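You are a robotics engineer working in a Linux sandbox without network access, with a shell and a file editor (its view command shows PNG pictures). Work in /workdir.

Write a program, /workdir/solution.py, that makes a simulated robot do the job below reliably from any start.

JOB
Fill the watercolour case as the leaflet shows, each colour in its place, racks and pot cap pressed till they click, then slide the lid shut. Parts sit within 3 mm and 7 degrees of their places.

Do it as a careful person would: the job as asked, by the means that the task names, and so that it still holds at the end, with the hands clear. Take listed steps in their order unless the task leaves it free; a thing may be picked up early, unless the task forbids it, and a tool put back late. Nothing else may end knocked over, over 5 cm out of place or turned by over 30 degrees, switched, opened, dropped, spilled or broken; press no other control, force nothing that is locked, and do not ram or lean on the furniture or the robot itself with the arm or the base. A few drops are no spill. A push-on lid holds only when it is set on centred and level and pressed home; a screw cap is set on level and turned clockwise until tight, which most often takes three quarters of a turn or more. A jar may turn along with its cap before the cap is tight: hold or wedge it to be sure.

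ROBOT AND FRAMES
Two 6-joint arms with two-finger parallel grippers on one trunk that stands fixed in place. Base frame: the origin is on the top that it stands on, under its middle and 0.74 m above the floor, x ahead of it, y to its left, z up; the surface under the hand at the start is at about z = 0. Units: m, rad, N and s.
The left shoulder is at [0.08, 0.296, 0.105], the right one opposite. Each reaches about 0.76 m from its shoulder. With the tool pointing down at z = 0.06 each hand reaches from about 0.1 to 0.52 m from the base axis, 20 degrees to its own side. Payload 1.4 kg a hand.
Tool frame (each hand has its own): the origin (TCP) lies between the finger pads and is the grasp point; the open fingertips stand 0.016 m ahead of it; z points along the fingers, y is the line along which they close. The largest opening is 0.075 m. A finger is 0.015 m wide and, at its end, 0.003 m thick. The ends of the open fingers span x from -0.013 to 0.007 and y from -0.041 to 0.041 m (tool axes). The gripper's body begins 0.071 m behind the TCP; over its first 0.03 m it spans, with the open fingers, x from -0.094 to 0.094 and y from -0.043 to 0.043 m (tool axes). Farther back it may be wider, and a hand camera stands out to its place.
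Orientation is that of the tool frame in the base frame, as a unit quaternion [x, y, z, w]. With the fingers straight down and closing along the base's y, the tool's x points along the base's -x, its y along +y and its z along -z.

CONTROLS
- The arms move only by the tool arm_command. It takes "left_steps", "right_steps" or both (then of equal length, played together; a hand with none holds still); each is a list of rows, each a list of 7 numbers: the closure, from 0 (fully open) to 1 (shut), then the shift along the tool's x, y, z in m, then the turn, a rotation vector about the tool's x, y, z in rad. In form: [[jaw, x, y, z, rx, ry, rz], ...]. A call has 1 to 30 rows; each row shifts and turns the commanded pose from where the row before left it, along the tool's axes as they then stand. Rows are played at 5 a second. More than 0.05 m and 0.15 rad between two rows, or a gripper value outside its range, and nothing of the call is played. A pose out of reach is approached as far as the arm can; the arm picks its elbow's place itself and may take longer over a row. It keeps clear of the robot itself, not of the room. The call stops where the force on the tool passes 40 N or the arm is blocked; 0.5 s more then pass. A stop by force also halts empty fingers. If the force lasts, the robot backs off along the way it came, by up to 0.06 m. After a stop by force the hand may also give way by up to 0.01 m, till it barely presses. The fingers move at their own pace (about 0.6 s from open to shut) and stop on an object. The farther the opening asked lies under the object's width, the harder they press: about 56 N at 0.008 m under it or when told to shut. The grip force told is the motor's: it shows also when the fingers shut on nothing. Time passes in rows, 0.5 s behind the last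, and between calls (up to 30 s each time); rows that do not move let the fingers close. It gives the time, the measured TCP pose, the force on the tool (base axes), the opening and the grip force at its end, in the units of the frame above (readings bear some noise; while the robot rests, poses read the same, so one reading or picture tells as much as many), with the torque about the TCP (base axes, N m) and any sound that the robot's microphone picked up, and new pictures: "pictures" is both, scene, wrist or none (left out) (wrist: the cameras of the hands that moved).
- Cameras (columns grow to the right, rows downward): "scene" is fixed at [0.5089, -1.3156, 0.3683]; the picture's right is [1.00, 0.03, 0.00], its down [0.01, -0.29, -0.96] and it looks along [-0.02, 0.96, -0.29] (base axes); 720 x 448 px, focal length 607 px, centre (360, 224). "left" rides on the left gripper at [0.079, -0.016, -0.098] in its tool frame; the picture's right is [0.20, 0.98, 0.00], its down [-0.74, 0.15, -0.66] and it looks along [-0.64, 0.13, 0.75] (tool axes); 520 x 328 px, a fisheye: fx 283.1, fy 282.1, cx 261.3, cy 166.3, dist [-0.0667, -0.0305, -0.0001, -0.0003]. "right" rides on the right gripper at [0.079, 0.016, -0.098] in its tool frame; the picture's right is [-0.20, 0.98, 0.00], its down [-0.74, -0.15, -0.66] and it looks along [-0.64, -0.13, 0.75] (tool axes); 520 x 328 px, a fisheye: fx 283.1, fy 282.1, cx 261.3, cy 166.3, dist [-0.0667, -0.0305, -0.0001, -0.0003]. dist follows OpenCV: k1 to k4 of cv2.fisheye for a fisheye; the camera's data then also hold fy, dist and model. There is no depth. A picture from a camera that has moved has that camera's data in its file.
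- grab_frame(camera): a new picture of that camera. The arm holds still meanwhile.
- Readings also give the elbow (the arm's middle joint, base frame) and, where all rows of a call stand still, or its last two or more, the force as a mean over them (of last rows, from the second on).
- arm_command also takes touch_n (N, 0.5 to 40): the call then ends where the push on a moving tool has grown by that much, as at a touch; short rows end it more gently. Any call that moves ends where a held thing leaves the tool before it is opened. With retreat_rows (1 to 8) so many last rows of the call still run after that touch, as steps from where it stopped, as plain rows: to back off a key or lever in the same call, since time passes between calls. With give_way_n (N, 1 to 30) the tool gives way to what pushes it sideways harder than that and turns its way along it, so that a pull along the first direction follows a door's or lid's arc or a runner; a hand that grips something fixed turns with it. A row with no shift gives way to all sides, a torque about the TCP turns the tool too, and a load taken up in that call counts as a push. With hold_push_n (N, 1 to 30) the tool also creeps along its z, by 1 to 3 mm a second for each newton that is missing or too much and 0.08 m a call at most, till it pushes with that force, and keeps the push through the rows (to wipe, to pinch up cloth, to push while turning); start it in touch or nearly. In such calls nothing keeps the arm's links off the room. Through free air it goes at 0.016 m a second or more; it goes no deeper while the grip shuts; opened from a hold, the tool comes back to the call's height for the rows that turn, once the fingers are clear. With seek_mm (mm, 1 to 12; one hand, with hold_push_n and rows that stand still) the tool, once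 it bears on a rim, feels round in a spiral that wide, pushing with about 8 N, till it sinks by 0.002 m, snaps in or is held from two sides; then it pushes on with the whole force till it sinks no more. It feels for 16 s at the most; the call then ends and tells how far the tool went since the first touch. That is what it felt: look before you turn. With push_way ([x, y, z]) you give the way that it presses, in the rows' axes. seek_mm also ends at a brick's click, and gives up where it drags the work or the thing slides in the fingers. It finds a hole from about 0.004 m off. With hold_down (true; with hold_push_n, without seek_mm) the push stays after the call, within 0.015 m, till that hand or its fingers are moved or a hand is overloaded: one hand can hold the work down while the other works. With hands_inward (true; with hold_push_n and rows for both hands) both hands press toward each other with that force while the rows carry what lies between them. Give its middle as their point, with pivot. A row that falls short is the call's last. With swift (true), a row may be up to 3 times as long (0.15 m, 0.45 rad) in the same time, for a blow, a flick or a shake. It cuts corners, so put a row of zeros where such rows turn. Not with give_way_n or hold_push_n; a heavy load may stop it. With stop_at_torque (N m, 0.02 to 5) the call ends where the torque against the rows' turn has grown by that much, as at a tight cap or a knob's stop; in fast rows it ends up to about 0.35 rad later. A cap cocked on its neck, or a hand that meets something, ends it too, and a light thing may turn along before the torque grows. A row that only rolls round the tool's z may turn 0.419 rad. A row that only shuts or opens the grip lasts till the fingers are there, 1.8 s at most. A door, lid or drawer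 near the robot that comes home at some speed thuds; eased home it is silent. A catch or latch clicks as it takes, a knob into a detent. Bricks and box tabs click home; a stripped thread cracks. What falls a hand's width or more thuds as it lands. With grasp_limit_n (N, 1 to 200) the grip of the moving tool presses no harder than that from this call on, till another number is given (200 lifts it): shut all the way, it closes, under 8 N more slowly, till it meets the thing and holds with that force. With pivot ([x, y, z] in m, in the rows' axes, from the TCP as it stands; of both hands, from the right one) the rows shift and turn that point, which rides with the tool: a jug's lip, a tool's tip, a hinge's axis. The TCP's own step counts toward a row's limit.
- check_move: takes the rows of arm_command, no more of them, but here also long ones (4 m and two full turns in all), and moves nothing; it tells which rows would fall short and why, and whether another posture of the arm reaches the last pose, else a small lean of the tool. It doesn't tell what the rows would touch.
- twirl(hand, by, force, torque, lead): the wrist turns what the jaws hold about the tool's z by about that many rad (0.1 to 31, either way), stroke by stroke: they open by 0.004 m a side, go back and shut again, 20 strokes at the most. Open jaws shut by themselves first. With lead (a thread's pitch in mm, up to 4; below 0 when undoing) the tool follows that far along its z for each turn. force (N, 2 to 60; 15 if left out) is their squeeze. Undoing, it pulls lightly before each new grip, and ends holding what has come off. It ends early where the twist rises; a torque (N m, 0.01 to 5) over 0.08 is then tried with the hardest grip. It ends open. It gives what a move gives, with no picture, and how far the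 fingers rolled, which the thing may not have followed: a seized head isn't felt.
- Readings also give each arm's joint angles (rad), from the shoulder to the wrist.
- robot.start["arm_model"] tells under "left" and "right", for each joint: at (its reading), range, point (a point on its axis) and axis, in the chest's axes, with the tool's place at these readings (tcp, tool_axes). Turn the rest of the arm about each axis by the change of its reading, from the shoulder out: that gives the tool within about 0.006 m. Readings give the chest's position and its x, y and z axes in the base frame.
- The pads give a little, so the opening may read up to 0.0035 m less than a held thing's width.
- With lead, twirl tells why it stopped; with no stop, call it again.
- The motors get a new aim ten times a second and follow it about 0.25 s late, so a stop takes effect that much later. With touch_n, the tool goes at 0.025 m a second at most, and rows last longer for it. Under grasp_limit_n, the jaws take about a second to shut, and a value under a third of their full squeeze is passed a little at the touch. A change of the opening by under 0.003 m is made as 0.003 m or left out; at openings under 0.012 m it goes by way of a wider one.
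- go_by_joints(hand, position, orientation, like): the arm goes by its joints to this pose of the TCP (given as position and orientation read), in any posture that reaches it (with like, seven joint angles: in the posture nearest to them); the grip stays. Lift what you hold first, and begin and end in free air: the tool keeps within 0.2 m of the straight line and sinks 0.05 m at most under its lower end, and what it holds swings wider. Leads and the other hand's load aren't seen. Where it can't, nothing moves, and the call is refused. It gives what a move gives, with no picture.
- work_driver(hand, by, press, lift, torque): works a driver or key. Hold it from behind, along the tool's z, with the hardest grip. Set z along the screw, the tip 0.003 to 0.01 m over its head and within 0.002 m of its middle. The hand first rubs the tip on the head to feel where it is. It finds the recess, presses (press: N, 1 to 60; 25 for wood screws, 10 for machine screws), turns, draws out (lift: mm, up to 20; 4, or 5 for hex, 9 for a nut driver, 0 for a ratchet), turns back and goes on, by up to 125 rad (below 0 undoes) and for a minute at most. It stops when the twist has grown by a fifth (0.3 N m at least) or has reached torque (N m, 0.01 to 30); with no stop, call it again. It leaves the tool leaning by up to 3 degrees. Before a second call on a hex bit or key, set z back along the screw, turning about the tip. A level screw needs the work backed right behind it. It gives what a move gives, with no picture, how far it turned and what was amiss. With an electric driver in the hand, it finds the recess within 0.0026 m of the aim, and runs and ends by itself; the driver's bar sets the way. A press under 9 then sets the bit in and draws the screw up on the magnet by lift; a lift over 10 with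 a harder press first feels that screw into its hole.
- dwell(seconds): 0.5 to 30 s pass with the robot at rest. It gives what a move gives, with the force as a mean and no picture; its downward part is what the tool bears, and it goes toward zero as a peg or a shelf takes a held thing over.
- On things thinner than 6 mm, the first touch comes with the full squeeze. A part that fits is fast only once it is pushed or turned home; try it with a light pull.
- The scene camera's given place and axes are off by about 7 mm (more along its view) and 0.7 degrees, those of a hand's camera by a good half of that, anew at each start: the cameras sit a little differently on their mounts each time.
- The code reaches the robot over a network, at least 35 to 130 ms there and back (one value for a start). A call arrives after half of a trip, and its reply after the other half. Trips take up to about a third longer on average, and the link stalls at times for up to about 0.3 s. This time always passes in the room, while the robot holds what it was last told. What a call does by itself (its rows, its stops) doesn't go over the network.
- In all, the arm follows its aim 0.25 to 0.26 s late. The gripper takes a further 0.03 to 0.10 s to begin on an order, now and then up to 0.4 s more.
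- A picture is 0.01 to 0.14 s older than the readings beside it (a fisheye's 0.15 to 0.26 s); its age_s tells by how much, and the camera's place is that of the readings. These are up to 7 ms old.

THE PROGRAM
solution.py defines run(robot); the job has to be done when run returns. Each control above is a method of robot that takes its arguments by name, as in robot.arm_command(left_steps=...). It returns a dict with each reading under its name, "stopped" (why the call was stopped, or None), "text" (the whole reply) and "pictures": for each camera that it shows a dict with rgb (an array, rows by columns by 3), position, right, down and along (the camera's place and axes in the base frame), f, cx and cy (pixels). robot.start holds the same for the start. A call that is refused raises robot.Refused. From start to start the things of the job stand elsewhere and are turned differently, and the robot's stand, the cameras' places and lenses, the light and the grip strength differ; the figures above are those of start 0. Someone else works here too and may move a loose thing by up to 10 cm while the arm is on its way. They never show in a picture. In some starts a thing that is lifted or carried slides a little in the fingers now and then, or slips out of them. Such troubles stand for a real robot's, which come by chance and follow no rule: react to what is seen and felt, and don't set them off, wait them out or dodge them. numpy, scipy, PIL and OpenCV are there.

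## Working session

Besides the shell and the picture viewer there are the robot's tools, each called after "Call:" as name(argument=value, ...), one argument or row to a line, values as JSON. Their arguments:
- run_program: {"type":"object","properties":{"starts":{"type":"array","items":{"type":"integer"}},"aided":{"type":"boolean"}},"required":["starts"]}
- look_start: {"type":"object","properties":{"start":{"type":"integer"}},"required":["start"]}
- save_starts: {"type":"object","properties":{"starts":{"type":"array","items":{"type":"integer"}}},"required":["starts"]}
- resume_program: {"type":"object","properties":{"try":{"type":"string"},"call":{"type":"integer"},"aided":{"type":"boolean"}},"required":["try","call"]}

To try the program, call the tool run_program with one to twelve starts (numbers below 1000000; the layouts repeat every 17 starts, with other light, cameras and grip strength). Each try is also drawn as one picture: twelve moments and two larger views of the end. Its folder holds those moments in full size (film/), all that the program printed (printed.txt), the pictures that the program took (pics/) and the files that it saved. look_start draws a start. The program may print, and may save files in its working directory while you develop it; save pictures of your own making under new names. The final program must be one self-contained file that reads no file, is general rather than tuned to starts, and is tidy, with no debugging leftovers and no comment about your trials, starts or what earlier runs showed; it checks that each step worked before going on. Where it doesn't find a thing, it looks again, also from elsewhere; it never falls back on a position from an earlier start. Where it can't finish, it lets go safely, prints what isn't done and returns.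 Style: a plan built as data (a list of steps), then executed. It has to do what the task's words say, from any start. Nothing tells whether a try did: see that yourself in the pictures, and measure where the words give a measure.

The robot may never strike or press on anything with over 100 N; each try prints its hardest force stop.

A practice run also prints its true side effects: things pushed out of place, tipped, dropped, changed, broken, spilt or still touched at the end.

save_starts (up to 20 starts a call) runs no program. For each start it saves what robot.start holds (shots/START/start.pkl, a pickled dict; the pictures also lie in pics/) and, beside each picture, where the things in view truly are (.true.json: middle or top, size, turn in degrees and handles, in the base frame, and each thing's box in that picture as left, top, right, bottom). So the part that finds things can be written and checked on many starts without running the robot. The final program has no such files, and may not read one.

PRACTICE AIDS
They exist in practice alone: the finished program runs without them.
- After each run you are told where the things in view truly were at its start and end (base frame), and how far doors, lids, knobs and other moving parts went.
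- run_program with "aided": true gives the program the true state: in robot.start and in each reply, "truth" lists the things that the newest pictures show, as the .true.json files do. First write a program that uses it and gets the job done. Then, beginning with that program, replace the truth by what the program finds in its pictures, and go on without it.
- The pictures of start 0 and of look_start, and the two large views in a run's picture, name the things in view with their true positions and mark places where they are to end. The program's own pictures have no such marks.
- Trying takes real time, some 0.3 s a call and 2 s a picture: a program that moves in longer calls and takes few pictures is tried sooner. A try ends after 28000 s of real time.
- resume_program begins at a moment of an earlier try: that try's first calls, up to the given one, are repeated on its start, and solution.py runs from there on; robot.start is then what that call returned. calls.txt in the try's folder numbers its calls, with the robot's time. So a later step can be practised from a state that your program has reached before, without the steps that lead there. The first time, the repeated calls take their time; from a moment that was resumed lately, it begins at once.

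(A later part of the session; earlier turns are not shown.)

Call:
run_program(
  starts=[262,263,264,265,266,267,268,269,270,271,272,273],
)

```text
start 262: the program ran to its end; ended at 1835 s after 943 calls; force stops 0; side effects: none; picture: runs/088_start262/film.png
truly, at the start (base frame, m): watercolour case middle [0.316, -0.227, 0.026], turned -113.0 degrees; paint pan middle [0.232, 0.203, 0.013], turned -27.0 degrees; paint pan middle [0.286, -0.01, 0.013], turned 93.0 degrees; paint pan middle [0.172, -0.015, 0.013], turned -32.0 degrees; paint pan middle [0.469, 0.126, 0.011], turned -54.0 degrees; paint pan middle [0.168, 0.176, 0.013], turned 179.0 degrees; paint pan middle [0.407, 0.177, 0.013], turned 117.0 degrees; paint pan middle [0.161, 0.135, 0.013], turned -96.0 degrees; paint pan middle [0.292, 0.145, 0.013], turned 29.0 degrees; paint pan middle [0.093, 0.0, 0.007], turned 17.0 degrees; paint pan middle [0.348, -0.036, 0.013], turned 176.0 degrees; mixing well middle [0.04, -0.422, 0.009], turned -58.0 degrees; mixing well middle [0.204, -0.523, 0.015], turned 150.0 degrees; rinsing pot middle [0.206, -0.592, 0.018], turned -12.0 degrees; travel brush middle [0.257, -0.521, 0.018], turned -90.0 degrees; sliding lid middle [0.409, -0.597, 0.025], turned 114.0 degrees
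truly, at the end (base frame, m): watercolour case middle [0.278, -0.216, 0.026], turned 110.0 degrees; paint pan middle [0.285, -0.31, 0.021], turned 111.0 degrees; paint pan middle [0.276, -0.287, 0.021], turned -69.0 degrees; paint pan middle [0.268, -0.264, 0.021], turned 111.0 degrees; paint pan middle [0.259, -0.242, 0.021], turned 110.0 degrees; paint pan middle [0.251, -0.219, 0.021], turned 111.0 degrees; paint pan middle [0.334, -0.291, 0.021], turned -69.0 degrees; paint pan middle [0.325, -0.269, 0.021], turned 111.0 degrees; paint pan middle [0.317, -0.247, 0.021], turned -69.0 degrees; paint pan middle [0.308, -0.223, 0.021], turned -69.0 degrees; paint pan middle [0.299, -0.201, 0.021], turned 111.0 degrees; mixing well middle [0.27, -0.11, 0.021], turned -139.0 degrees; mixing well middle [0.283, -0.145, 0.021], turned 83.0 degrees; travel brush middle [0.291, -0.255, 0.031], turned 111.0 degrees; sliding lid middle [0.276, -0.213, 0.053], turned -70.0 degrees; pan rack middle [0.317, -0.246, 0.015], turned 111.0 degrees
pink pan: the left arm was held up: stopped in row 6 (left hand): the held thing left the tool; the commanded pose is now the measured one
brush: the right arm was held up: stopped in row 4 (right hand): the held thing left the tool; the commanded pose is now the measured one
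The case is filled and shut.

start 263: the program ran to its end; ended at 1257 s after 684 calls; force stops 0; side effects: none; picture: runs/088_start263/film.png
truly, at the start (base frame, m): watercolour case middle [0.341, 0.202, 0.026], turned 165.0 degrees; paint pan middle [0.298, 0.562, 0.013], turned 44.0 degrees; paint pan middle [0.521, 0.568, 0.007], turned 28.0 degrees; paint pan middle [0.231, 0.463, 0.013], turned 75.0 degrees; paint pan middle [0.363, 0.639, 0.011], turned -58.0 degrees; paint pan middle [0.221, 0.671, 0.007], turned -108.0 degrees; paint pan middle [0.336, 0.45, 0.013], turned -53.0 degrees; paint pan middle [0.074, 0.55, 0.007], turned -89.0 degrees; paint pan middle [0.382, 0.398, 0.013], turned -12.0 degrees; paint pan middle [0.132, 0.563, 0.007], turned -124.0 degrees; paint pan middle [0.479, 0.595, 0.013], turned 70.0 degrees; mixing well middle [0.091, -0.041, 0.009], turned -148.0 degrees; mixing well middle [0.161, -0.082, 0.009], turned -87.0 degrees; rinsing pot middle [0.247, -0.164, 0.018], turned -155.0 degrees; travel brush middle [0.307, -0.071, 0.018], turned -90.0 degrees; sliding lid middle [0.417, -0.07, 0.025], turned -90.0 degrees
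truly, at the end (base frame, m): watercolour case middle [0.248, 0.268, 0.026], turned -103.0 degrees; paint pan middle [0.294, 0.35, 0.021], turned 77.0 degrees; paint pan middle [0.289, 0.326, 0.021], turned 77.0 degrees; paint pan middle [0.283, 0.302, 0.021], turned 77.0 degrees; paint pan middle [0.278, 0.279, 0.021], turned -103.0 degrees; paint pan middle [0.272, 0.255, 0.021], turned -103.0 degrees; paint pan middle [0.244, 0.362, 0.021], turned 77.0 degrees; paint pan middle [0.238, 0.338, 0.021], turned -103.0 degrees; paint pan middle [0.232, 0.314, 0.021], turned 77.0 degrees; paint pan middle [0.227, 0.291, 0.021], turned -103.0 degrees; paint pan middle [0.221, 0.267, 0.021], turned 77.0 degrees; mixing well middle [0.195, 0.175, 0.021], turned 2.0 degrees; mixing well middle [0.203, 0.212, 0.021], turned 121.0 degrees; travel brush middle [0.257, 0.307, 0.031], turned -104.0 degrees; sliding lid middle [0.247, 0.264, 0.053], turned -103.0 degrees; pan rack middle [0.232, 0.315, 0.015], turned 77.0 degrees
The case is filled and shut.

start 264: the program ran to its end; ended at 1278 s after 677 calls; force stops 0; side effects: none; picture: runs/088_start264/film.png
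truly, at the start (base frame, m): watercolour case middle [0.352, 0.247, 0.026], turned 31.0 degrees; paint pan middle [0.197, 0.564, 0.012], turned -104.0 degrees; paint pan middle [0.349, 0.553, 0.013], turned 13.0 degrees; paint pan middle [0.203, 0.408, 0.013], turned 91.0 degrees; paint pan middle [0.376, 0.617, 0.013], turned -70.0 degrees; paint pan middle [0.272, 0.468, 0.013], turned -49.0 degrees; paint pan middle [0.508, 0.417, 0.013], turned -50.0 degrees; paint pan middle [0.204, 0.655, 0.013], turned -19.0 degrees; paint pan middle [0.453, 0.657, 0.013], turned -177.0 degrees; paint pan middle [0.132, 0.432, 0.007], turned -85.0 degrees; paint pan middle [0.407, 0.492, 0.013], turned -74.0 degrees; mixing well middle [0.254, -0.013, 0.015], turned 78.0 degrees; mixing well middle [0.117, -0.051, 0.009], turned 151.0 degrees; rinsing pot middle [0.131, -0.177, 0.012], turned 52.0 degrees; travel brush middle [0.307, -0.071, 0.018], turned -90.0 degrees; sliding lid middle [0.433, -0.031, 0.025], turned 89.0 degrees
truly, at the end (base frame, m): watercolour case middle [0.235, 0.198, 0.026], turned -100.0 degrees; paint pan middle [0.276, 0.283, 0.021], turned 80.0 degrees; paint pan middle [0.272, 0.259, 0.021], turned -100.0 degrees; paint pan middle [0.267, 0.235, 0.021], turned -100.0 degrees; paint pan middle [0.263, 0.211, 0.021], turned 80.0 degrees; paint pan middle [0.259, 0.188, 0.021], turned -100.0 degrees; paint pan middle [0.224, 0.29, 0.021], turned 81.0 degrees; paint pan middle [0.22, 0.267, 0.021], turned 81.0 degrees; paint pan middle [0.216, 0.243, 0.021], turned 81.0 degrees; paint pan middle [0.212, 0.219, 0.021], turned 81.0 degrees; paint pan middle [0.208, 0.196, 0.021], turned 81.0 degrees; mixing well middle [0.195, 0.14, 0.021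], turned 37.0 degrees; mixing well middle [0.188, 0.102, 0.021], turned 138.0 degrees; rinsing pot middle [0.249, 0.111, 0.024], turned 59.0 degrees; travel brush middle [0.241, 0.237, 0.031], turned -100.0 degrees; sliding lid middle [0.235, 0.194, 0.053], turned -100.0 degrees
lid: the lid is not where it was
The case is filled and shut.

start 265: the program ran to its end; ended at 2439 s after 1401 calls; force stops 0; side effects: none; picture: runs/088_start265/film.png
truly, at the start (base frame, m): watercolour case middle [0.374, -0.371, 0.026], turned 59.0 degrees; paint pan middle [0.121, -0.162, 0.013], turned -10.0 degrees; paint pan middle [0.382, -0.049, 0.013], turned 47.0 degrees; paint pan middle [0.105, -0.076, 0.013], turned 2.0 degrees; paint pan middle [0.338, -0.013, 0.013], turned -78.0 degrees; paint pan middle [0.204, -0.104, 0.013], turned 56.0 degrees; paint pan middle [0.139, -0.224, 0.011], turned -62.0 degrees; paint pan middle [0.159, -0.019, 0.013], turned -50.0 degrees; paint pan middle [0.125, -0.348, 0.007], turned 108.0 degrees; paint pan middle [0.281, -0.177, 0.013], turned -45.0 degrees; mixing well middle [0.51, -0.483, 0.015], turned -118.0 degrees; mixing well middle [0.554, -0.593, 0.015], turned -63.0 degrees; rinsing pot middle [0.601, -0.754, 0.012], turned -72.0 degrees; travel brush middle [0.609, -0.521, 0.018], turned -46.0 degrees; sliding lid middle [0.778, -0.49, 0.023], turned 102.0 degrees; pan rack middle [0.241, 0.087, 0.011], turned -22.0 degrees
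truly, at the end (base frame, m): watercolour case middle [0.424, -0.686, 0.026], turned 130.0 degrees; paint pan middle [0.462, -0.771, 0.021], turned 131.0 degrees; paint pan middle [0.446, -0.753, 0.021], turned 131.0 degrees; paint pan middle [0.431, -0.735, 0.021], turned 131.0 degrees; paint pan middle [0.415, -0.717, 0.021], turned -49.0 degrees; paint pan middle [0.4, -0.698, 0.021], turned 131.0 degrees; paint pan middle [0.502, -0.738, 0.021], turned 131.0 degrees; paint pan middle [0.486, -0.719, 0.021], turned -49.0 degrees; paint pan middle [0.47, -0.701, 0.021], turned 131.0 degrees; paint pan middle [0.455, -0.682, 0.021], turned -49.0 degrees; paint pan middle [0.44, -0.664, 0.021], turned 131.0 degrees; mixing well middle [0.405, -0.618, 0.021], turned 159.0 degrees; mixing well middle [0.38, -0.589, 0.021], turned 95.0 degrees; rinsing pot middle [0.348, -0.641, 0.024], turned -78.0 degrees; travel brush middle [0.449, -0.716, 0.031], turned 130.0 degrees; sliding lid middle [0.421, -0.684, 0.053], turned 130.0 degrees
green pan: the pan is not where it was
black pan: the pan is not where it was
pot cap: the cap is not where it was
pot cap: the cap is not where it was
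pot cap: the cap is not where it was
pot cap: the cap is not where it was
pot cap: the cap is not where it was
pot cap: the cap is not where it was
pot cap: the cap is not where it was
brush: the right arm can't reach
lid: the board was not gripped
The case is filled and shut.

start 266: the program ran to its end; ended at 2706 s after 1460 calls; force stops 0; side effects: none; picture: runs/088_start266/film.png
truly, at the start (base frame, m): watercolour case middle [0.297, 0.238, 0.026], turned -159.0 degrees; paint pan middle [0.238, 0.6, 0.013], turned 21.0 degrees; paint pan middle [0.341, 0.647, 0.013], turned 125.0 degrees; paint pan middle [0.286, 0.443, 0.013], turned 32.0 degrees; paint pan middle [0.401, 0.656, 0.013], turned -132.0 degrees; paint pan middle [0.208, 0.653, 0.013], turned 57.0 degrees; paint pan middle [0.411, 0.429, 0.013], turned 127.0 degrees; paint pan middle [0.186, 0.43, 0.01], turned 179.0 degrees; paint pan middle [0.492, 0.426, 0.013], turned -130.0 degrees; paint pan middle [0.291, 0.63, 0.013], turned 2.0 degrees; paint pan middle [0.347, 0.438, 0.013], turned -116.0 degrees; mixing well middle [0.06, -0.094, 0.009], turned -170.0 degrees; mixing well middle [0.249, -0.214, 0.012], turned -23.0 degrees; rinsing pot middle [0.306, -0.185, 0.018], turned -1.0 degrees; travel brush middle [0.307, -0.071, 0.018], turned -90.0 degrees; sliding lid middle [0.417, -0.079, 0.025], turned 93.0 degrees
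truly, at the end (base frame, m): watercolour case middle [0.288, 0.22, 0.026], turned -109.0 degrees; paint pan middle [0.341, 0.297, 0.021], turned 71.0 degrees; paint pan middle [0.335, 0.278, 0.025], turned -109.0 degrees; paint pan middle [0.326, 0.251, 0.021], turned 71.0 degrees; paint pan middle [0.318, 0.228, 0.021], turned -109.0 degrees; paint pan middle [0.31, 0.206, 0.021], turned 71.0 degrees; paint pan middle [0.292, 0.313, 0.021], turned -109.0 degrees; paint pan middle [0.285, 0.291, 0.021], turned -109.0 degrees; paint pan middle [0.277, 0.268, 0.021], turned -110.0 degrees; paint pan middle [0.269, 0.245, 0.021], turned 71.0 degrees; paint pan middle [0.261, 0.222, 0.021], turned -109.0 degrees; mixing well middle [0.239, 0.169, 0.021], turned 36.0 degrees; mixing well middle [0.226, 0.133, 0.021], turned 93.0 degrees; travel brush middle [0.301, 0.258, 0.031], turned -109.0 degrees; sliding lid middle [0.287, 0.216, 0.053], turned 71.0 degrees; pan rack middle [0.277, 0.268, 0.015], turned 71.0 degrees
orange pan: the orange pan would not go in
red pan: the red pan is not to be seen in its seat
red pan: the red pan would not go in
green pan: the green pan would not go in
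brush: the left arm was held up: stopped in row 7 (left hand): the held thing left the tool; the commanded pose is now the measured one
lid: the lid would not enter its grooves
lid: the right arm was held up: stopped in row 13 (right hand): the held thing left the tool; the commanded pose is now the measured one
The case is filled and shut.

start 267: the program ran to its end; ended at 2155 s after 1215 calls; force stops 0; side effects: none; picture: runs/088_start267/film.png
truly, at the start (base frame, m): watercolour case middle [0.333, -0.402, 0.026], turned 131.0 degrees; paint pan middle [0.032, -0.117, 0.01], turned 48.0 degrees; paint pan middle [0.382, 0.007, 0.01], turned -100.0 degrees; paint pan middle [0.134, -0.262, 0.007], turned -52.0 degrees; paint pan middle [0.252, -0.066, 0.013], turned -24.0 degrees; paint pan middle [0.144, -0.183, 0.013], turned -29.0 degrees; paint pan middle [0.325, -0.051, 0.013], turned 118.0 degrees; paint pan middle [0.106, -0.137, 0.013], turned -161.0 degrees; paint pan middle [0.219, 0.014, 0.013], turned -7.0 degrees; paint pan middle [0.117, -0.03, 0.013], turned -113.0 degrees; paint pan middle [0.281, -0.177, 0.013], turned -45.0 degrees; mixing well middle [0.482, -0.511, 0.015], turned 104.0 degrees; mixing well middle [0.549, -0.582, 0.015], turned 134.0 degrees; rinsing pot middle [0.627, -0.711, 0.016], turned -155.0 degrees; travel brush middle [0.621, -0.54, 0.018], turned -45.0 degrees; sliding lid middle [0.714, -0.455, 0.025], turned -35.0 degrees
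truly, at the end (base frame, m): watercolour case middle [0.333, -0.402, 0.026], turned 131.0 degrees; paint pan middle [0.373, -0.486, 0.021], turned -49.0 degrees; paint pan middle [0.357, -0.468, 0.021], turned 131.0 degrees; paint pan middle [0.252, -0.066, 0.013], turned -24.0 degrees; paint pan middle [0.144, -0.183, 0.013], turned -29.0 degrees; paint pan middle [0.325, -0.051, 0.013], turned 118.0 degrees; paint pan middle [0.106, -0.137, 0.013], turned -161.0 degrees; paint pan middle [0.219, 0.014, 0.013], turned -7.0 degrees; paint pan middle [0.117, -0.03, 0.013], turned -113.0 degrees; paint pan middle [0.281, -0.177, 0.013], turned -45.0 degrees; mixing well middle [0.482, -0.511, 0.015], turned 104.0 degrees; mixing well middle [0.549, -0.582, 0.015], turned 134.0 degrees; rinsing pot middle [0.627, -0.711, 0.016], turned -155.0 degrees; travel brush middle [0.621, -0.54, 0.018], turned -45.0 degrees; sliding lid middle [0.714, -0.455, 0.025], turned -35.0 degrees; pan rack middle [0.38, -0.417, 0.015], turned 131.0 degrees
red pan: the pan is not where it was
red pan: the pan is not where it was
red pan: the pan was not gripped
red pan: the red pan is out of reach
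red pan: the red pan is out of reach
red pan: the right arm has no free way
red pan: the right arm has no free way
red pan: the right arm has no free way
red pan: the right arm has no free way
red pan: the red pan is out of reach
red pan: the red pan is out of reach
red pan: the right arm has no free way
Not done: red pan, pink pan, purple pan, blue pan, teal pan, green pan, brown pan, black pan, inner well, outer well, pot, pot cap, click the pot cap, brush, lid, shut the lid, put the board back, take the hands away

start 268: the program ran to its end; ended at 1267 s after 678 calls; force stops 0; side effects: none; picture: runs/088_start268/film.png
truly, at the start (base frame, m): watercolour case middle [0.206, 0.1, 0.026], turned -155.0 degrees; paint pan middle [0.243, 0.46, 0.013], turned 23.0 degrees; paint pan middle [0.385, 0.415, 0.013], turned -30.0 degrees; paint pan middle [0.125, 0.418, 0.007], turned 81.0 degrees; paint pan middle [0.446, 0.555, 0.013], turned 92.0 degrees; paint pan middle [0.214, 0.525, 0.013], turned 110.0 degrees; paint pan middle [0.48, 0.281, 0.01], turned -87.0 degrees; paint pan middle [0.29, 0.327, 0.013], turned -131.0 degrees; paint pan middle [0.409, 0.334, 0.013], turned 169.0 degrees; paint pan middle [0.264, 0.53, 0.013], turned 117.0 degrees; paint pan middle [0.531, 0.522, 0.01], turned 10.0 degrees; mixing well middle [0.099, -0.06, 0.009], turned 167.0 degrees; mixing well middle [0.207, -0.115, 0.015], turned -117.0 degrees; rinsing pot middle [0.284, -0.314, 0.015], turned 120.0 degrees; travel brush middle [0.307, -0.171, 0.018], turned -90.0 degrees; sliding lid middle [0.456, -0.224, 0.024], turned 93.0 degrees
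truly, at the end (base frame, m): watercolour case middle [0.382, 0.12, 0.026], turned -134.0 degrees; paint pan middle [0.464, 0.167, 0.021], turned 46.0 degrees; paint pan middle [0.447, 0.149, 0.021], turned 46.0 degrees; paint pan middle [0.43, 0.132, 0.021], turned -134.0 degrees; paint pan middle [0.413, 0.115, 0.021], turned 46.0 degrees; paint pan middle [0.396, 0.098, 0.021], turned 46.0 degrees; paint pan middle [0.427, 0.203, 0.021], turned 46.0 degrees; paint pan middle [0.41, 0.185, 0.021], turned -134.0 degrees; paint pan middle [0.393, 0.168, 0.021], turned -134.0 degrees; paint pan middle [0.376, 0.151, 0.021], turned 46.0 degrees; paint pan middle [0.359, 0.133, 0.021], turned 46.0 degrees; mixing well middle [0.316, 0.095, 0.021], turned -100.0 degrees; mixing well middle [0.29, 0.067, 0.021], turned -119.0 degrees; rinsing pot middle [0.344, 0.041, 0.024], turned -74.0 degrees; travel brush middle [0.411, 0.15, 0.031], turned -134.0 degrees; sliding lid middle [0.379, 0.118, 0.053], turned 46.0 degrees
The case is filled and shut.

start 269: the program ran to its end; ended at 1345 s after 758 calls; force stops 0; side effects: none; picture: runs/088_start269/film.png
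truly, at the start (base frame, m): watercolour case middle [0.273, -0.245, 0.026], turned -16.0 degrees; paint pan middle [0.267, -0.037, 0.013], turned 38.0 degrees; paint pan middle [0.497, -0.071, 0.013], turned -32.0 degrees; paint pan middle [0.132, -0.061, 0.007], turned 94.0 degrees; paint pan middle [0.373, 0.124, 0.013], turned 2.0 degrees; paint pan middle [0.127, -0.01, 0.007], turned -64.0 degrees; paint pan middle [0.439, 0.17, 0.01], turned -91.0 degrees; paint pan middle [0.079, 0.079, 0.007], turned -9.0 degrees; paint pan middle [0.321, -0.087, 0.013], turned 30.0 degrees; paint pan middle [0.211, 0.142, 0.013], turned -151.0 degrees; paint pan middle [0.325, 0.169, 0.011], turned 11.0 degrees; mixing well middle [0.15, -0.616, 0.009], turned 53.0 degrees; mixing well middle [0.104, -0.534, 0.009], turned -87.0 degrees; rinsing pot middle [0.249, -0.533, 0.018], turned 110.0 degrees; travel brush middle [0.311, -0.583, 0.018], turned -90.0 degrees; sliding lid middle [0.49, -0.653, 0.023], turned 179.0 degrees
truly, at the end (base frame, m): watercolour case middle [0.267, -0.256, 0.026], turned -96.0 degrees; paint pan middle [0.302, -0.169, 0.021], turned -95.0 degrees; paint pan middle [0.3, -0.193, 0.021], turned 84.0 degrees; paint pan middle [0.297, -0.217, 0.021], turned -96.0 degrees; paint pan middle [0.295, -0.24, 0.021], turned 84.0 degrees; paint pan middle [0.293, -0.265, 0.021], turned 84.0 degrees; paint pan middle [0.25, -0.164, 0.021], turned 85.0 degrees; paint pan middle [0.248, -0.188, 0.021], turned 84.0 degrees; paint pan middle [0.246, -0.212, 0.021], turned -95.0 degrees; paint pan middle [0.243, -0.236, 0.021], turned 85.0 degrees; paint pan middle [0.241, -0.26, 0.021], turned -95.0 degrees; mixing well middle [0.228, -0.355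, 0.021], turned 37.0 degrees; mixing well middle [0.232, -0.317, 0.021], turned -95.0 degrees; travel brush middle [0.271, -0.215, 0.031], turned -95.0 degrees; sliding lid middle [0.266, -0.26, 0.053], turned 84.0 degrees; pan rack middle [0.245, -0.212, 0.015], turned -95.0 degrees
blue pan: the pan is not where it was
teal pan: the pan is not where it was
The case is filled and shut.

start 270: the program ran to its end; ended at 1645 s after 857 calls; force stops 0; side effects: none; picture: runs/088_start270/film.png
truly, at the start (base frame, m): watercolour case middle [0.427, -0.301, 0.026], turned 67.0 degrees; paint pan middle [0.185, -0.189, 0.013], turned -172.0 degrees; paint pan middle [0.378, -0.092, 0.013], turned 148.0 degrees; paint pan middle [0.35, -0.137, 0.013], turned 18.0 degrees; paint pan middle [0.125, -0.253, 0.007], turned 76.0 degrees; paint pan middle [0.249, -0.068, 0.013], turned 154.0 degrees; paint pan middle [0.122, -0.181, 0.013], turned 162.0 degrees; paint pan middle [0.362, 0.018, 0.011], turned 142.0 degrees; paint pan middle [0.267, -0.2, 0.013], turned -28.0 degrees; paint pan middle [0.172, -0.066, 0.013], turned -3.0 degrees; mixing well middle [0.436, -0.719, 0.009], turned -132.0 degrees; mixing well middle [0.603, -0.687, 0.012], turned 79.0 degrees; rinsing pot middle [0.464, -0.63, 0.012], turned 143.0 degrees; travel brush middle [0.621, -0.54, 0.018], turned -45.0 degrees; sliding lid middle [0.793, -0.474, 0.024], turned 16.0 degrees; pan rack middle [0.308, -0.004, 0.011], turned -45.0 degrees
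truly, at the end (base frame, m): watercolour case middle [0.43, -0.701, 0.026], turned 128.0 degrees; paint pan middle [0.466, -0.789, 0.021], turned -52.0 degrees; paint pan middle [0.45, -0.769, 0.021], turned -52.0 degrees; paint pan middle [0.435, -0.75, 0.021], turned 128.0 degrees; paint pan middle [0.421, -0.731, 0.021], turned 128.0 degrees; paint pan middle [0.406, -0.712, 0.021], turned 128.0 degrees; paint pan middle [0.507, -0.756, 0.021], turned -52.0 degrees; paint pan middle [0.492, -0.737, 0.021], turned 128.0 degrees; paint pan middle [0.477, -0.718, 0.021], turned 128.0 degrees; paint pan middle [0.462, -0.699, 0.021], turned -52.0 degrees; paint pan middle [0.447, -0.68, 0.021], turned -52.0 degrees; mixing well middle [0.415, -0.632, 0.021], turned 82.0 degrees; mixing well middle [0.391, -0.602, 0.021], turned -106.0 degrees; rinsing pot middle [0.357, -0.652, 0.024], turned 48.0 degrees; travel brush middle [0.456, -0.733, 0.031], turned 128.0 degrees; sliding lid middle [0.429, -0.698, 0.053], turned -52.0 degrees
red pan: the pan is not where it was
The case is filled and shut.

start 271: the program ran to its end; ended at 2018 s after 1109 calls; force stops 0; side effects: none; picture: runs/088_start271/film.png
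truly, at the start (base frame, m): watercolour case middle [0.316, -0.392, 0.026], turned 50.0 degrees; paint pan middle [0.174, -0.298, 0.007], turned -163.0 degrees; paint pan middle [0.268, 0.035, 0.013], turned -88.0 degrees; paint pan middle [0.134, -0.03, 0.013], turned -45.0 degrees; paint pan middle [0.12, -0.11, 0.013], turned 121.0 degrees; paint pan middle [0.246, 0.137, 0.007], turned -131.0 degrees; paint pan middle [0.064, -0.153, 0.007], turned 44.0 degrees; paint pan middle [0.221, -0.116, 0.013], turned 57.0 degrees; paint pan middle [0.16, -0.197, 0.013], turned 66.0 degrees; paint pan middle [0.34, -0.163, 0.012], turned -176.0 degrees; mixing well middle [0.705, -0.644, 0.012], turned 60.0 degrees; mixing well middle [0.583, -0.551, 0.015], turned -174.0 degrees; rinsing pot middle [0.505, -0.584, 0.016], turned 42.0 degrees; travel brush middle [0.622, -0.533, 0.018], turned -46.0 degrees; sliding lid middle [0.7, -0.457, 0.025], turned -46.0 degrees; pan rack middle [0.363, -0.045, 0.011], turned 145.0 degrees
truly, at the end (base frame, m): watercolour case middle [0.429, -0.693, 0.026], turned 131.0 degrees; paint pan middle [0.469, -0.778, 0.021], turned 131.0 degrees; paint pan middle [0.453, -0.76, 0.021], turned -49.0 degrees; paint pan middle [0.437, -0.741, 0.021], turned 131.0 degrees; paint pan middle [0.421, -0.723, 0.021], turned -49.0 degrees; paint pan middle [0.405, -0.705, 0.021], turned 131.0 degrees; paint pan middle [0.508, -0.743, 0.021], turned 132.0 degrees; paint pan middle [0.492, -0.725, 0.021], turned 132.0 degrees; paint pan middle [0.476, -0.707, 0.021], turned -48.0 degrees; paint pan middle [0.46, -0.689, 0.021], turned -48.0 degrees; paint pan middle [0.444, -0.671, 0.021], turned -47.0 degrees; mixing well middle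 [0.384, -0.597, 0.021], turned 151.0 degrees; mixing well middle [0.409, -0.625, 0.021], turned -8.0 degrees; rinsing pot middle [0.354, -0.649, 0.024], turned 160.0 degrees; travel brush middle [0.456, -0.724, 0.031], turned 132.0 degrees; sliding lid middle [0.427, -0.69, 0.053], turned -49.0 degrees
blue pan: the blue pan would not go in
pot: the pot is not where it was
The case is filled and shut.

start 272: the program ran to its end; ended at 1492 s after 802 calls; force stops 0; side effects: none; picture: runs/088_start272/film.png
truly, at the start (base frame, m): watercolour case middle [0.394, -0.317, 0.026], turned 71.0 degrees; paint pan middle [0.171, -0.229, 0.013], turned 55.0 degrees; paint pan middle [0.207, -0.104, 0.013], turned -45.0 degrees; paint pan middle [0.051, -0.128, 0.012], turned -8.0 degrees; paint pan middle [0.194, -0.061, 0.013], turned 137.0 degrees; paint pan middle [0.209, -0.199, 0.013], turned -113.0 degrees; paint pan middle [0.206, 0.014, 0.013], turned 133.0 degrees; paint pan middle [0.161, -0.294, 0.007], turned -25.0 degrees; paint pan middle [0.255, 0.076, 0.013], turned 75.0 degrees; paint pan middle [0.109, -0.178, 0.013], turned -159.0 degrees; paint pan middle [0.156, -0.003, 0.013], turned -171.0 degrees; mixing well middle [0.504, -0.503, 0.015], turned -45.0 degrees; mixing well middle [0.708, -0.622, 0.015], turned 32.0 degrees; rinsing pot middle [0.52, -0.76, 0.012], turned -139.0 degrees; travel brush middle [0.621, -0.54, 0.018], turned -45.0 degrees; sliding lid middle [0.698, -0.462, 0.025], turned -45.0 degrees
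truly, at the end (base frame, m): watercolour case middle [0.419, -0.709, 0.026], turned 129.0 degrees; paint pan middle [0.456, -0.795, 0.021], turned 129.0 degrees; paint pan middle [0.441, -0.776, 0.021], turned -51.0 degrees; paint pan middle [0.426, -0.758, 0.021], turned -51.0 degrees; paint pan middle [0.41, -0.739, 0.021], turned 129.0 degrees; paint pan middle [0.395, -0.721, 0.021], turned 129.0 degrees; paint pan middle [0.497, -0.762, 0.021], turned 130.0 degrees; paint pan middle [0.482, -0.743, 0.021], turned -50.0 degrees; paint pan middle [0.466, -0.725, 0.021], turned 130.0 degrees; paint pan middle [0.451, -0.706, 0.021], turned -50.0 degrees; paint pan middle [0.435, -0.688, 0.021], turned 130.0 degrees; mixing well middle [0.401, -0.64, 0.021], turned -6.0 degrees; mixing well middle [0.377, -0.61, 0.021], turned -63.0 degrees; rinsing pot middle [0.344, -0.662, 0.024], turned -38.0 degrees; travel brush middle [0.445, -0.74, 0.031], turned 130.0 degrees; sliding lid middle [0.418, -0.705, 0.053], turned -51.0 degrees
The case is filled and shut.

start 273: the program ran to its end; ended at 1633 s after 847 calls; force stops 0; side effects: none; picture: runs/088_start273/film.png
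truly, at the start (base frame, m): watercolour case middle [0.386, -0.365, 0.026], turned 29.0 degrees; paint pan middle [0.141, -0.054, 0.013], turned 134.0 degrees; paint pan middle [0.401, -0.018, 0.011], turned 112.0 degrees; paint pan middle [0.174, -0.086, 0.013], turned -141.0 degrees; paint pan middle [0.384, -0.127, 0.01], turned 61.0 degrees; paint pan middle [0.11, -0.178, 0.013], turned -142.0 degrees; paint pan middle [0.319, 0.061, 0.01], turned 45.0 degrees; paint pan middle [0.245, 0.094, 0.013], turned -80.0 degrees; paint pan middle [0.116, -0.361, 0.007], turned -34.0 degrees; paint pan middle [0.338, -0.147, 0.013], turned -176.0 degrees; mixing well middle [0.441, -0.592, 0.009], turned -121.0 degrees; mixing well middle [0.703, -0.658, 0.012], turned 138.0 degrees; rinsing pot middle [0.454, -0.706, 0.012], turned 125.0 degrees; travel brush middle [0.621, -0.54, 0.018], turned -45.0 degrees; sliding lid middle [0.741, -0.525, 0.025], turned 136.0 degrees; pan rack middle [0.308, -0.004, 0.011], turned -45.0 degrees
truly, at the end (base frame, m): watercolour case middle [0.445, -0.689, 0.026], turned 130.0 degrees; paint pan middle [0.484, -0.775, 0.021], turned -50.0 degrees; paint pan middle [0.468, -0.757, 0.021], turned -50.0 degrees; paint pan middle [0.452, -0.738, 0.021], turned -50.0 degrees; paint pan middle [0.437, -0.72, 0.021], turned 130.0 degrees; paint pan middle [0.421, -0.701, 0.021], turned -50.0 degrees; paint pan middle [0.524, -0.741, 0.021], turned 131.0 degrees; paint pan middle [0.508, -0.723, 0.021], turned -49.0 degrees; paint pan middle [0.491, -0.704, 0.021], turned -49.0 degrees; paint pan middle [0.476, -0.686, 0.021], turned 131.0 degrees; paint pan middle [0.46, -0.667, 0.021], turned -49.0 degrees; mixing well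 middle [0.427, -0.62, 0.021], turned -35.0 degrees; mixing well middle [0.402, -0.591, 0.021], turned -126.0 degrees; rinsing pot middle [0.37, -0.644, 0.024], turned -170.0 degrees; travel brush middle [0.472, -0.72, 0.031], turned 130.0 degrees; sliding lid middle [0.443, -0.686, 0.053], turned 130.0 degrees
The case is filled and shut.
```

```bash
cd /workdir && ls -d runs/088* 2>/dev/null | head -20; ls; cat sh.py
```

```text
runs/088_start262
runs/088_start263
runs/088_start264
runs/088_start265
runs/088_start266
runs/088_start267
runs/088_start268
runs/088_start269
runs/088_start270
runs/088_start271
runs/088_start272
runs/088_start273
R.pkl
bak
base.py
build.sh
cal.pkl
cal0.pkl
cal1.pkl
cal10.pkl
cal11.pkl
cal12.pkl
cal13.pkl
cal14.pkl
cal15.pkl
cal16.pkl
cal2.pkl
cal3.pkl
cal4.pkl
cal5.pkl
cal6.pkl
cal7.pkl
cal8.pkl
cal9.pkl
caps.pkl
chk2.pkl
chk3.pkl
dbg.py
dbg2.py
dev.py
dl.py
e.py
e1.py
e2.py
e3.py
e4.py
e5.py
ed.py
ev.sh
ex6.py
fake.py
final.py
final_solution.py
fr.pkl
fr0.pkl
fr17.pkl
fr34.pkl
held.pkl
holds.pkl
lib.py
lst.py
mp.py
nn.sh
nt.sh
o1
o1.txt
o2
o2.txt
old
p1.py
p2.py
p3.py
pics
pv.py
room0.pkl
room1.pkl
room10.pkl
room11.pkl
room12.pkl
room13.pkl
room14.pkl
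room15.pkl
room16.pkl
room2.pkl
room3.pkl
room4.pkl
room5.pkl
room6.pkl
room7.pkl
room8.pkl
room9.pkl
rp.py
rs.sh
runs
sh.py
shots
sits.pkl
solution.py
src
start0
survey.pkl
t10.py
t100.py
t101.py
t102.py
t103.py
t104.py
t105.py
t106.py
t107.py
t108.py
t109.py
t110.py
t111.py
t112.py
t113.py
t114.py
t115.py
t116.py
t117.py
t118.py
t119.py
t120.py
t121.py
t122.py
t123.py
t124.py
t125.py
t126.py
t127.py
t128.py
t130.py
t131.py
t132.py
t133.py
t134.py
t135.py
t136.py
t137.py
t138.py
t140.py
t141.py
t142.py
t143.py
t144.py
t145.py
t146.py
t147.py
t148.py
t149.py
t15.py
t150.py
t151.py
t152.py
t153.py
t154.py
t155.py
t156.py
t157.py
t158.py
t159.py
t160.py
t161.py
t162.py
t163.py
t164.py
t165.py
t166.py
t167.py
t168.py
t169.py
t18.py
t180.py
t181.py
t182.py
t183.py
t184.py
t185.py
t186.py
t187.py
t188.py
t189.py
t19.py
t190.py
t191.py
t192.py
t20.py
t21.py
t22.py
t23.py
t24.py
t25.py
t26.py
t27.py
t28.py
t29.py
t30.py
t31.py
t32.py
t33.py
t34.py
t35.py
t36.py
t37.py
t38.py
t39.py
t40.py
t41.py
t42.py
t43.py
t44.py
t45.py
t46.py
t47.py
t48.py
t49.py
t50.py
t51.py
t52.py
t53.py
t54.py
t55.py
t56.py
t60.py
t61.py
t62.py
t63.py
t64.py
t65.py
t66.py
t67.py
t68.py
t69.py
t7.py
t70.py
t71.py
t72.py
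t73.py
t74.py
t75.py
t76.py
t77.py
t78.py
t79.py
t80.py
t81.py
t82.py
t83.py
t84.py
t85.py
t86.py
t87.py
t88.py
t89.py
t90.py
t91.py
t92.py
t93.py
t94.py
t95.py
t96.py
tones.pkl
tr.sh
vw.py
x1.py
x10.py
x11.py
x12.py
x13.py
x14.py
x15.py
x16.py
x17.py
x18.py
x19.py
x2.py
x20.py
x21.py
x22.py
x22.t
x23.py
x3.py
x30.py
x4.py
x5.py
x6.py
x7.py
x8.py
x9.py
# sh.py RUN from to [cols] [scale] [every]: contact sheet of a run's own pictures
import sys,glob,os,cv2,numpy as np
r,a,b=sys.argv[1],int(sys.argv[2]),int(sys.argv[3]); c=int(sys.argv[4]) if len(sys.argv)>4 else 4; s=float(sys.argv[5]) if len(sys.argv)>5 else .7; ev=int(sys.argv[6]) if len(sys.argv)>6 else 1
d=sorted(glob.glob('/workdir/runs/%s*'%r))[0]
ps=sorted((int(os.path.basename(p).split('_')[0]),p) for p in glob.glob(d+'/pics/*.png') if 'scene' not in p)
ps=[(n,p) for n,p in ps if a<=n<=b][::ev]; ims=[]
for n,p in ps:
    im=cv2.resize((255*(cv2.imread(p)/255.)**.8).astype(np.uint8),None,fx=s,fy=s,interpolation=cv2.INTER_AREA if s<1 else cv2.INTER_CUBIC); cv2.putText(im,str(n),(4,16),0,.55,(0,255,255),2); ims.append(im)
ims+=[0*ims[0]]*(-len(ims)%c)
cv2.imwrite('/workdir/pics/a.png',np.vstack([np.hstack(ims[k:k+c]) for k in range(0,len(ims),c)])); print([n for n,_ in ps])
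```

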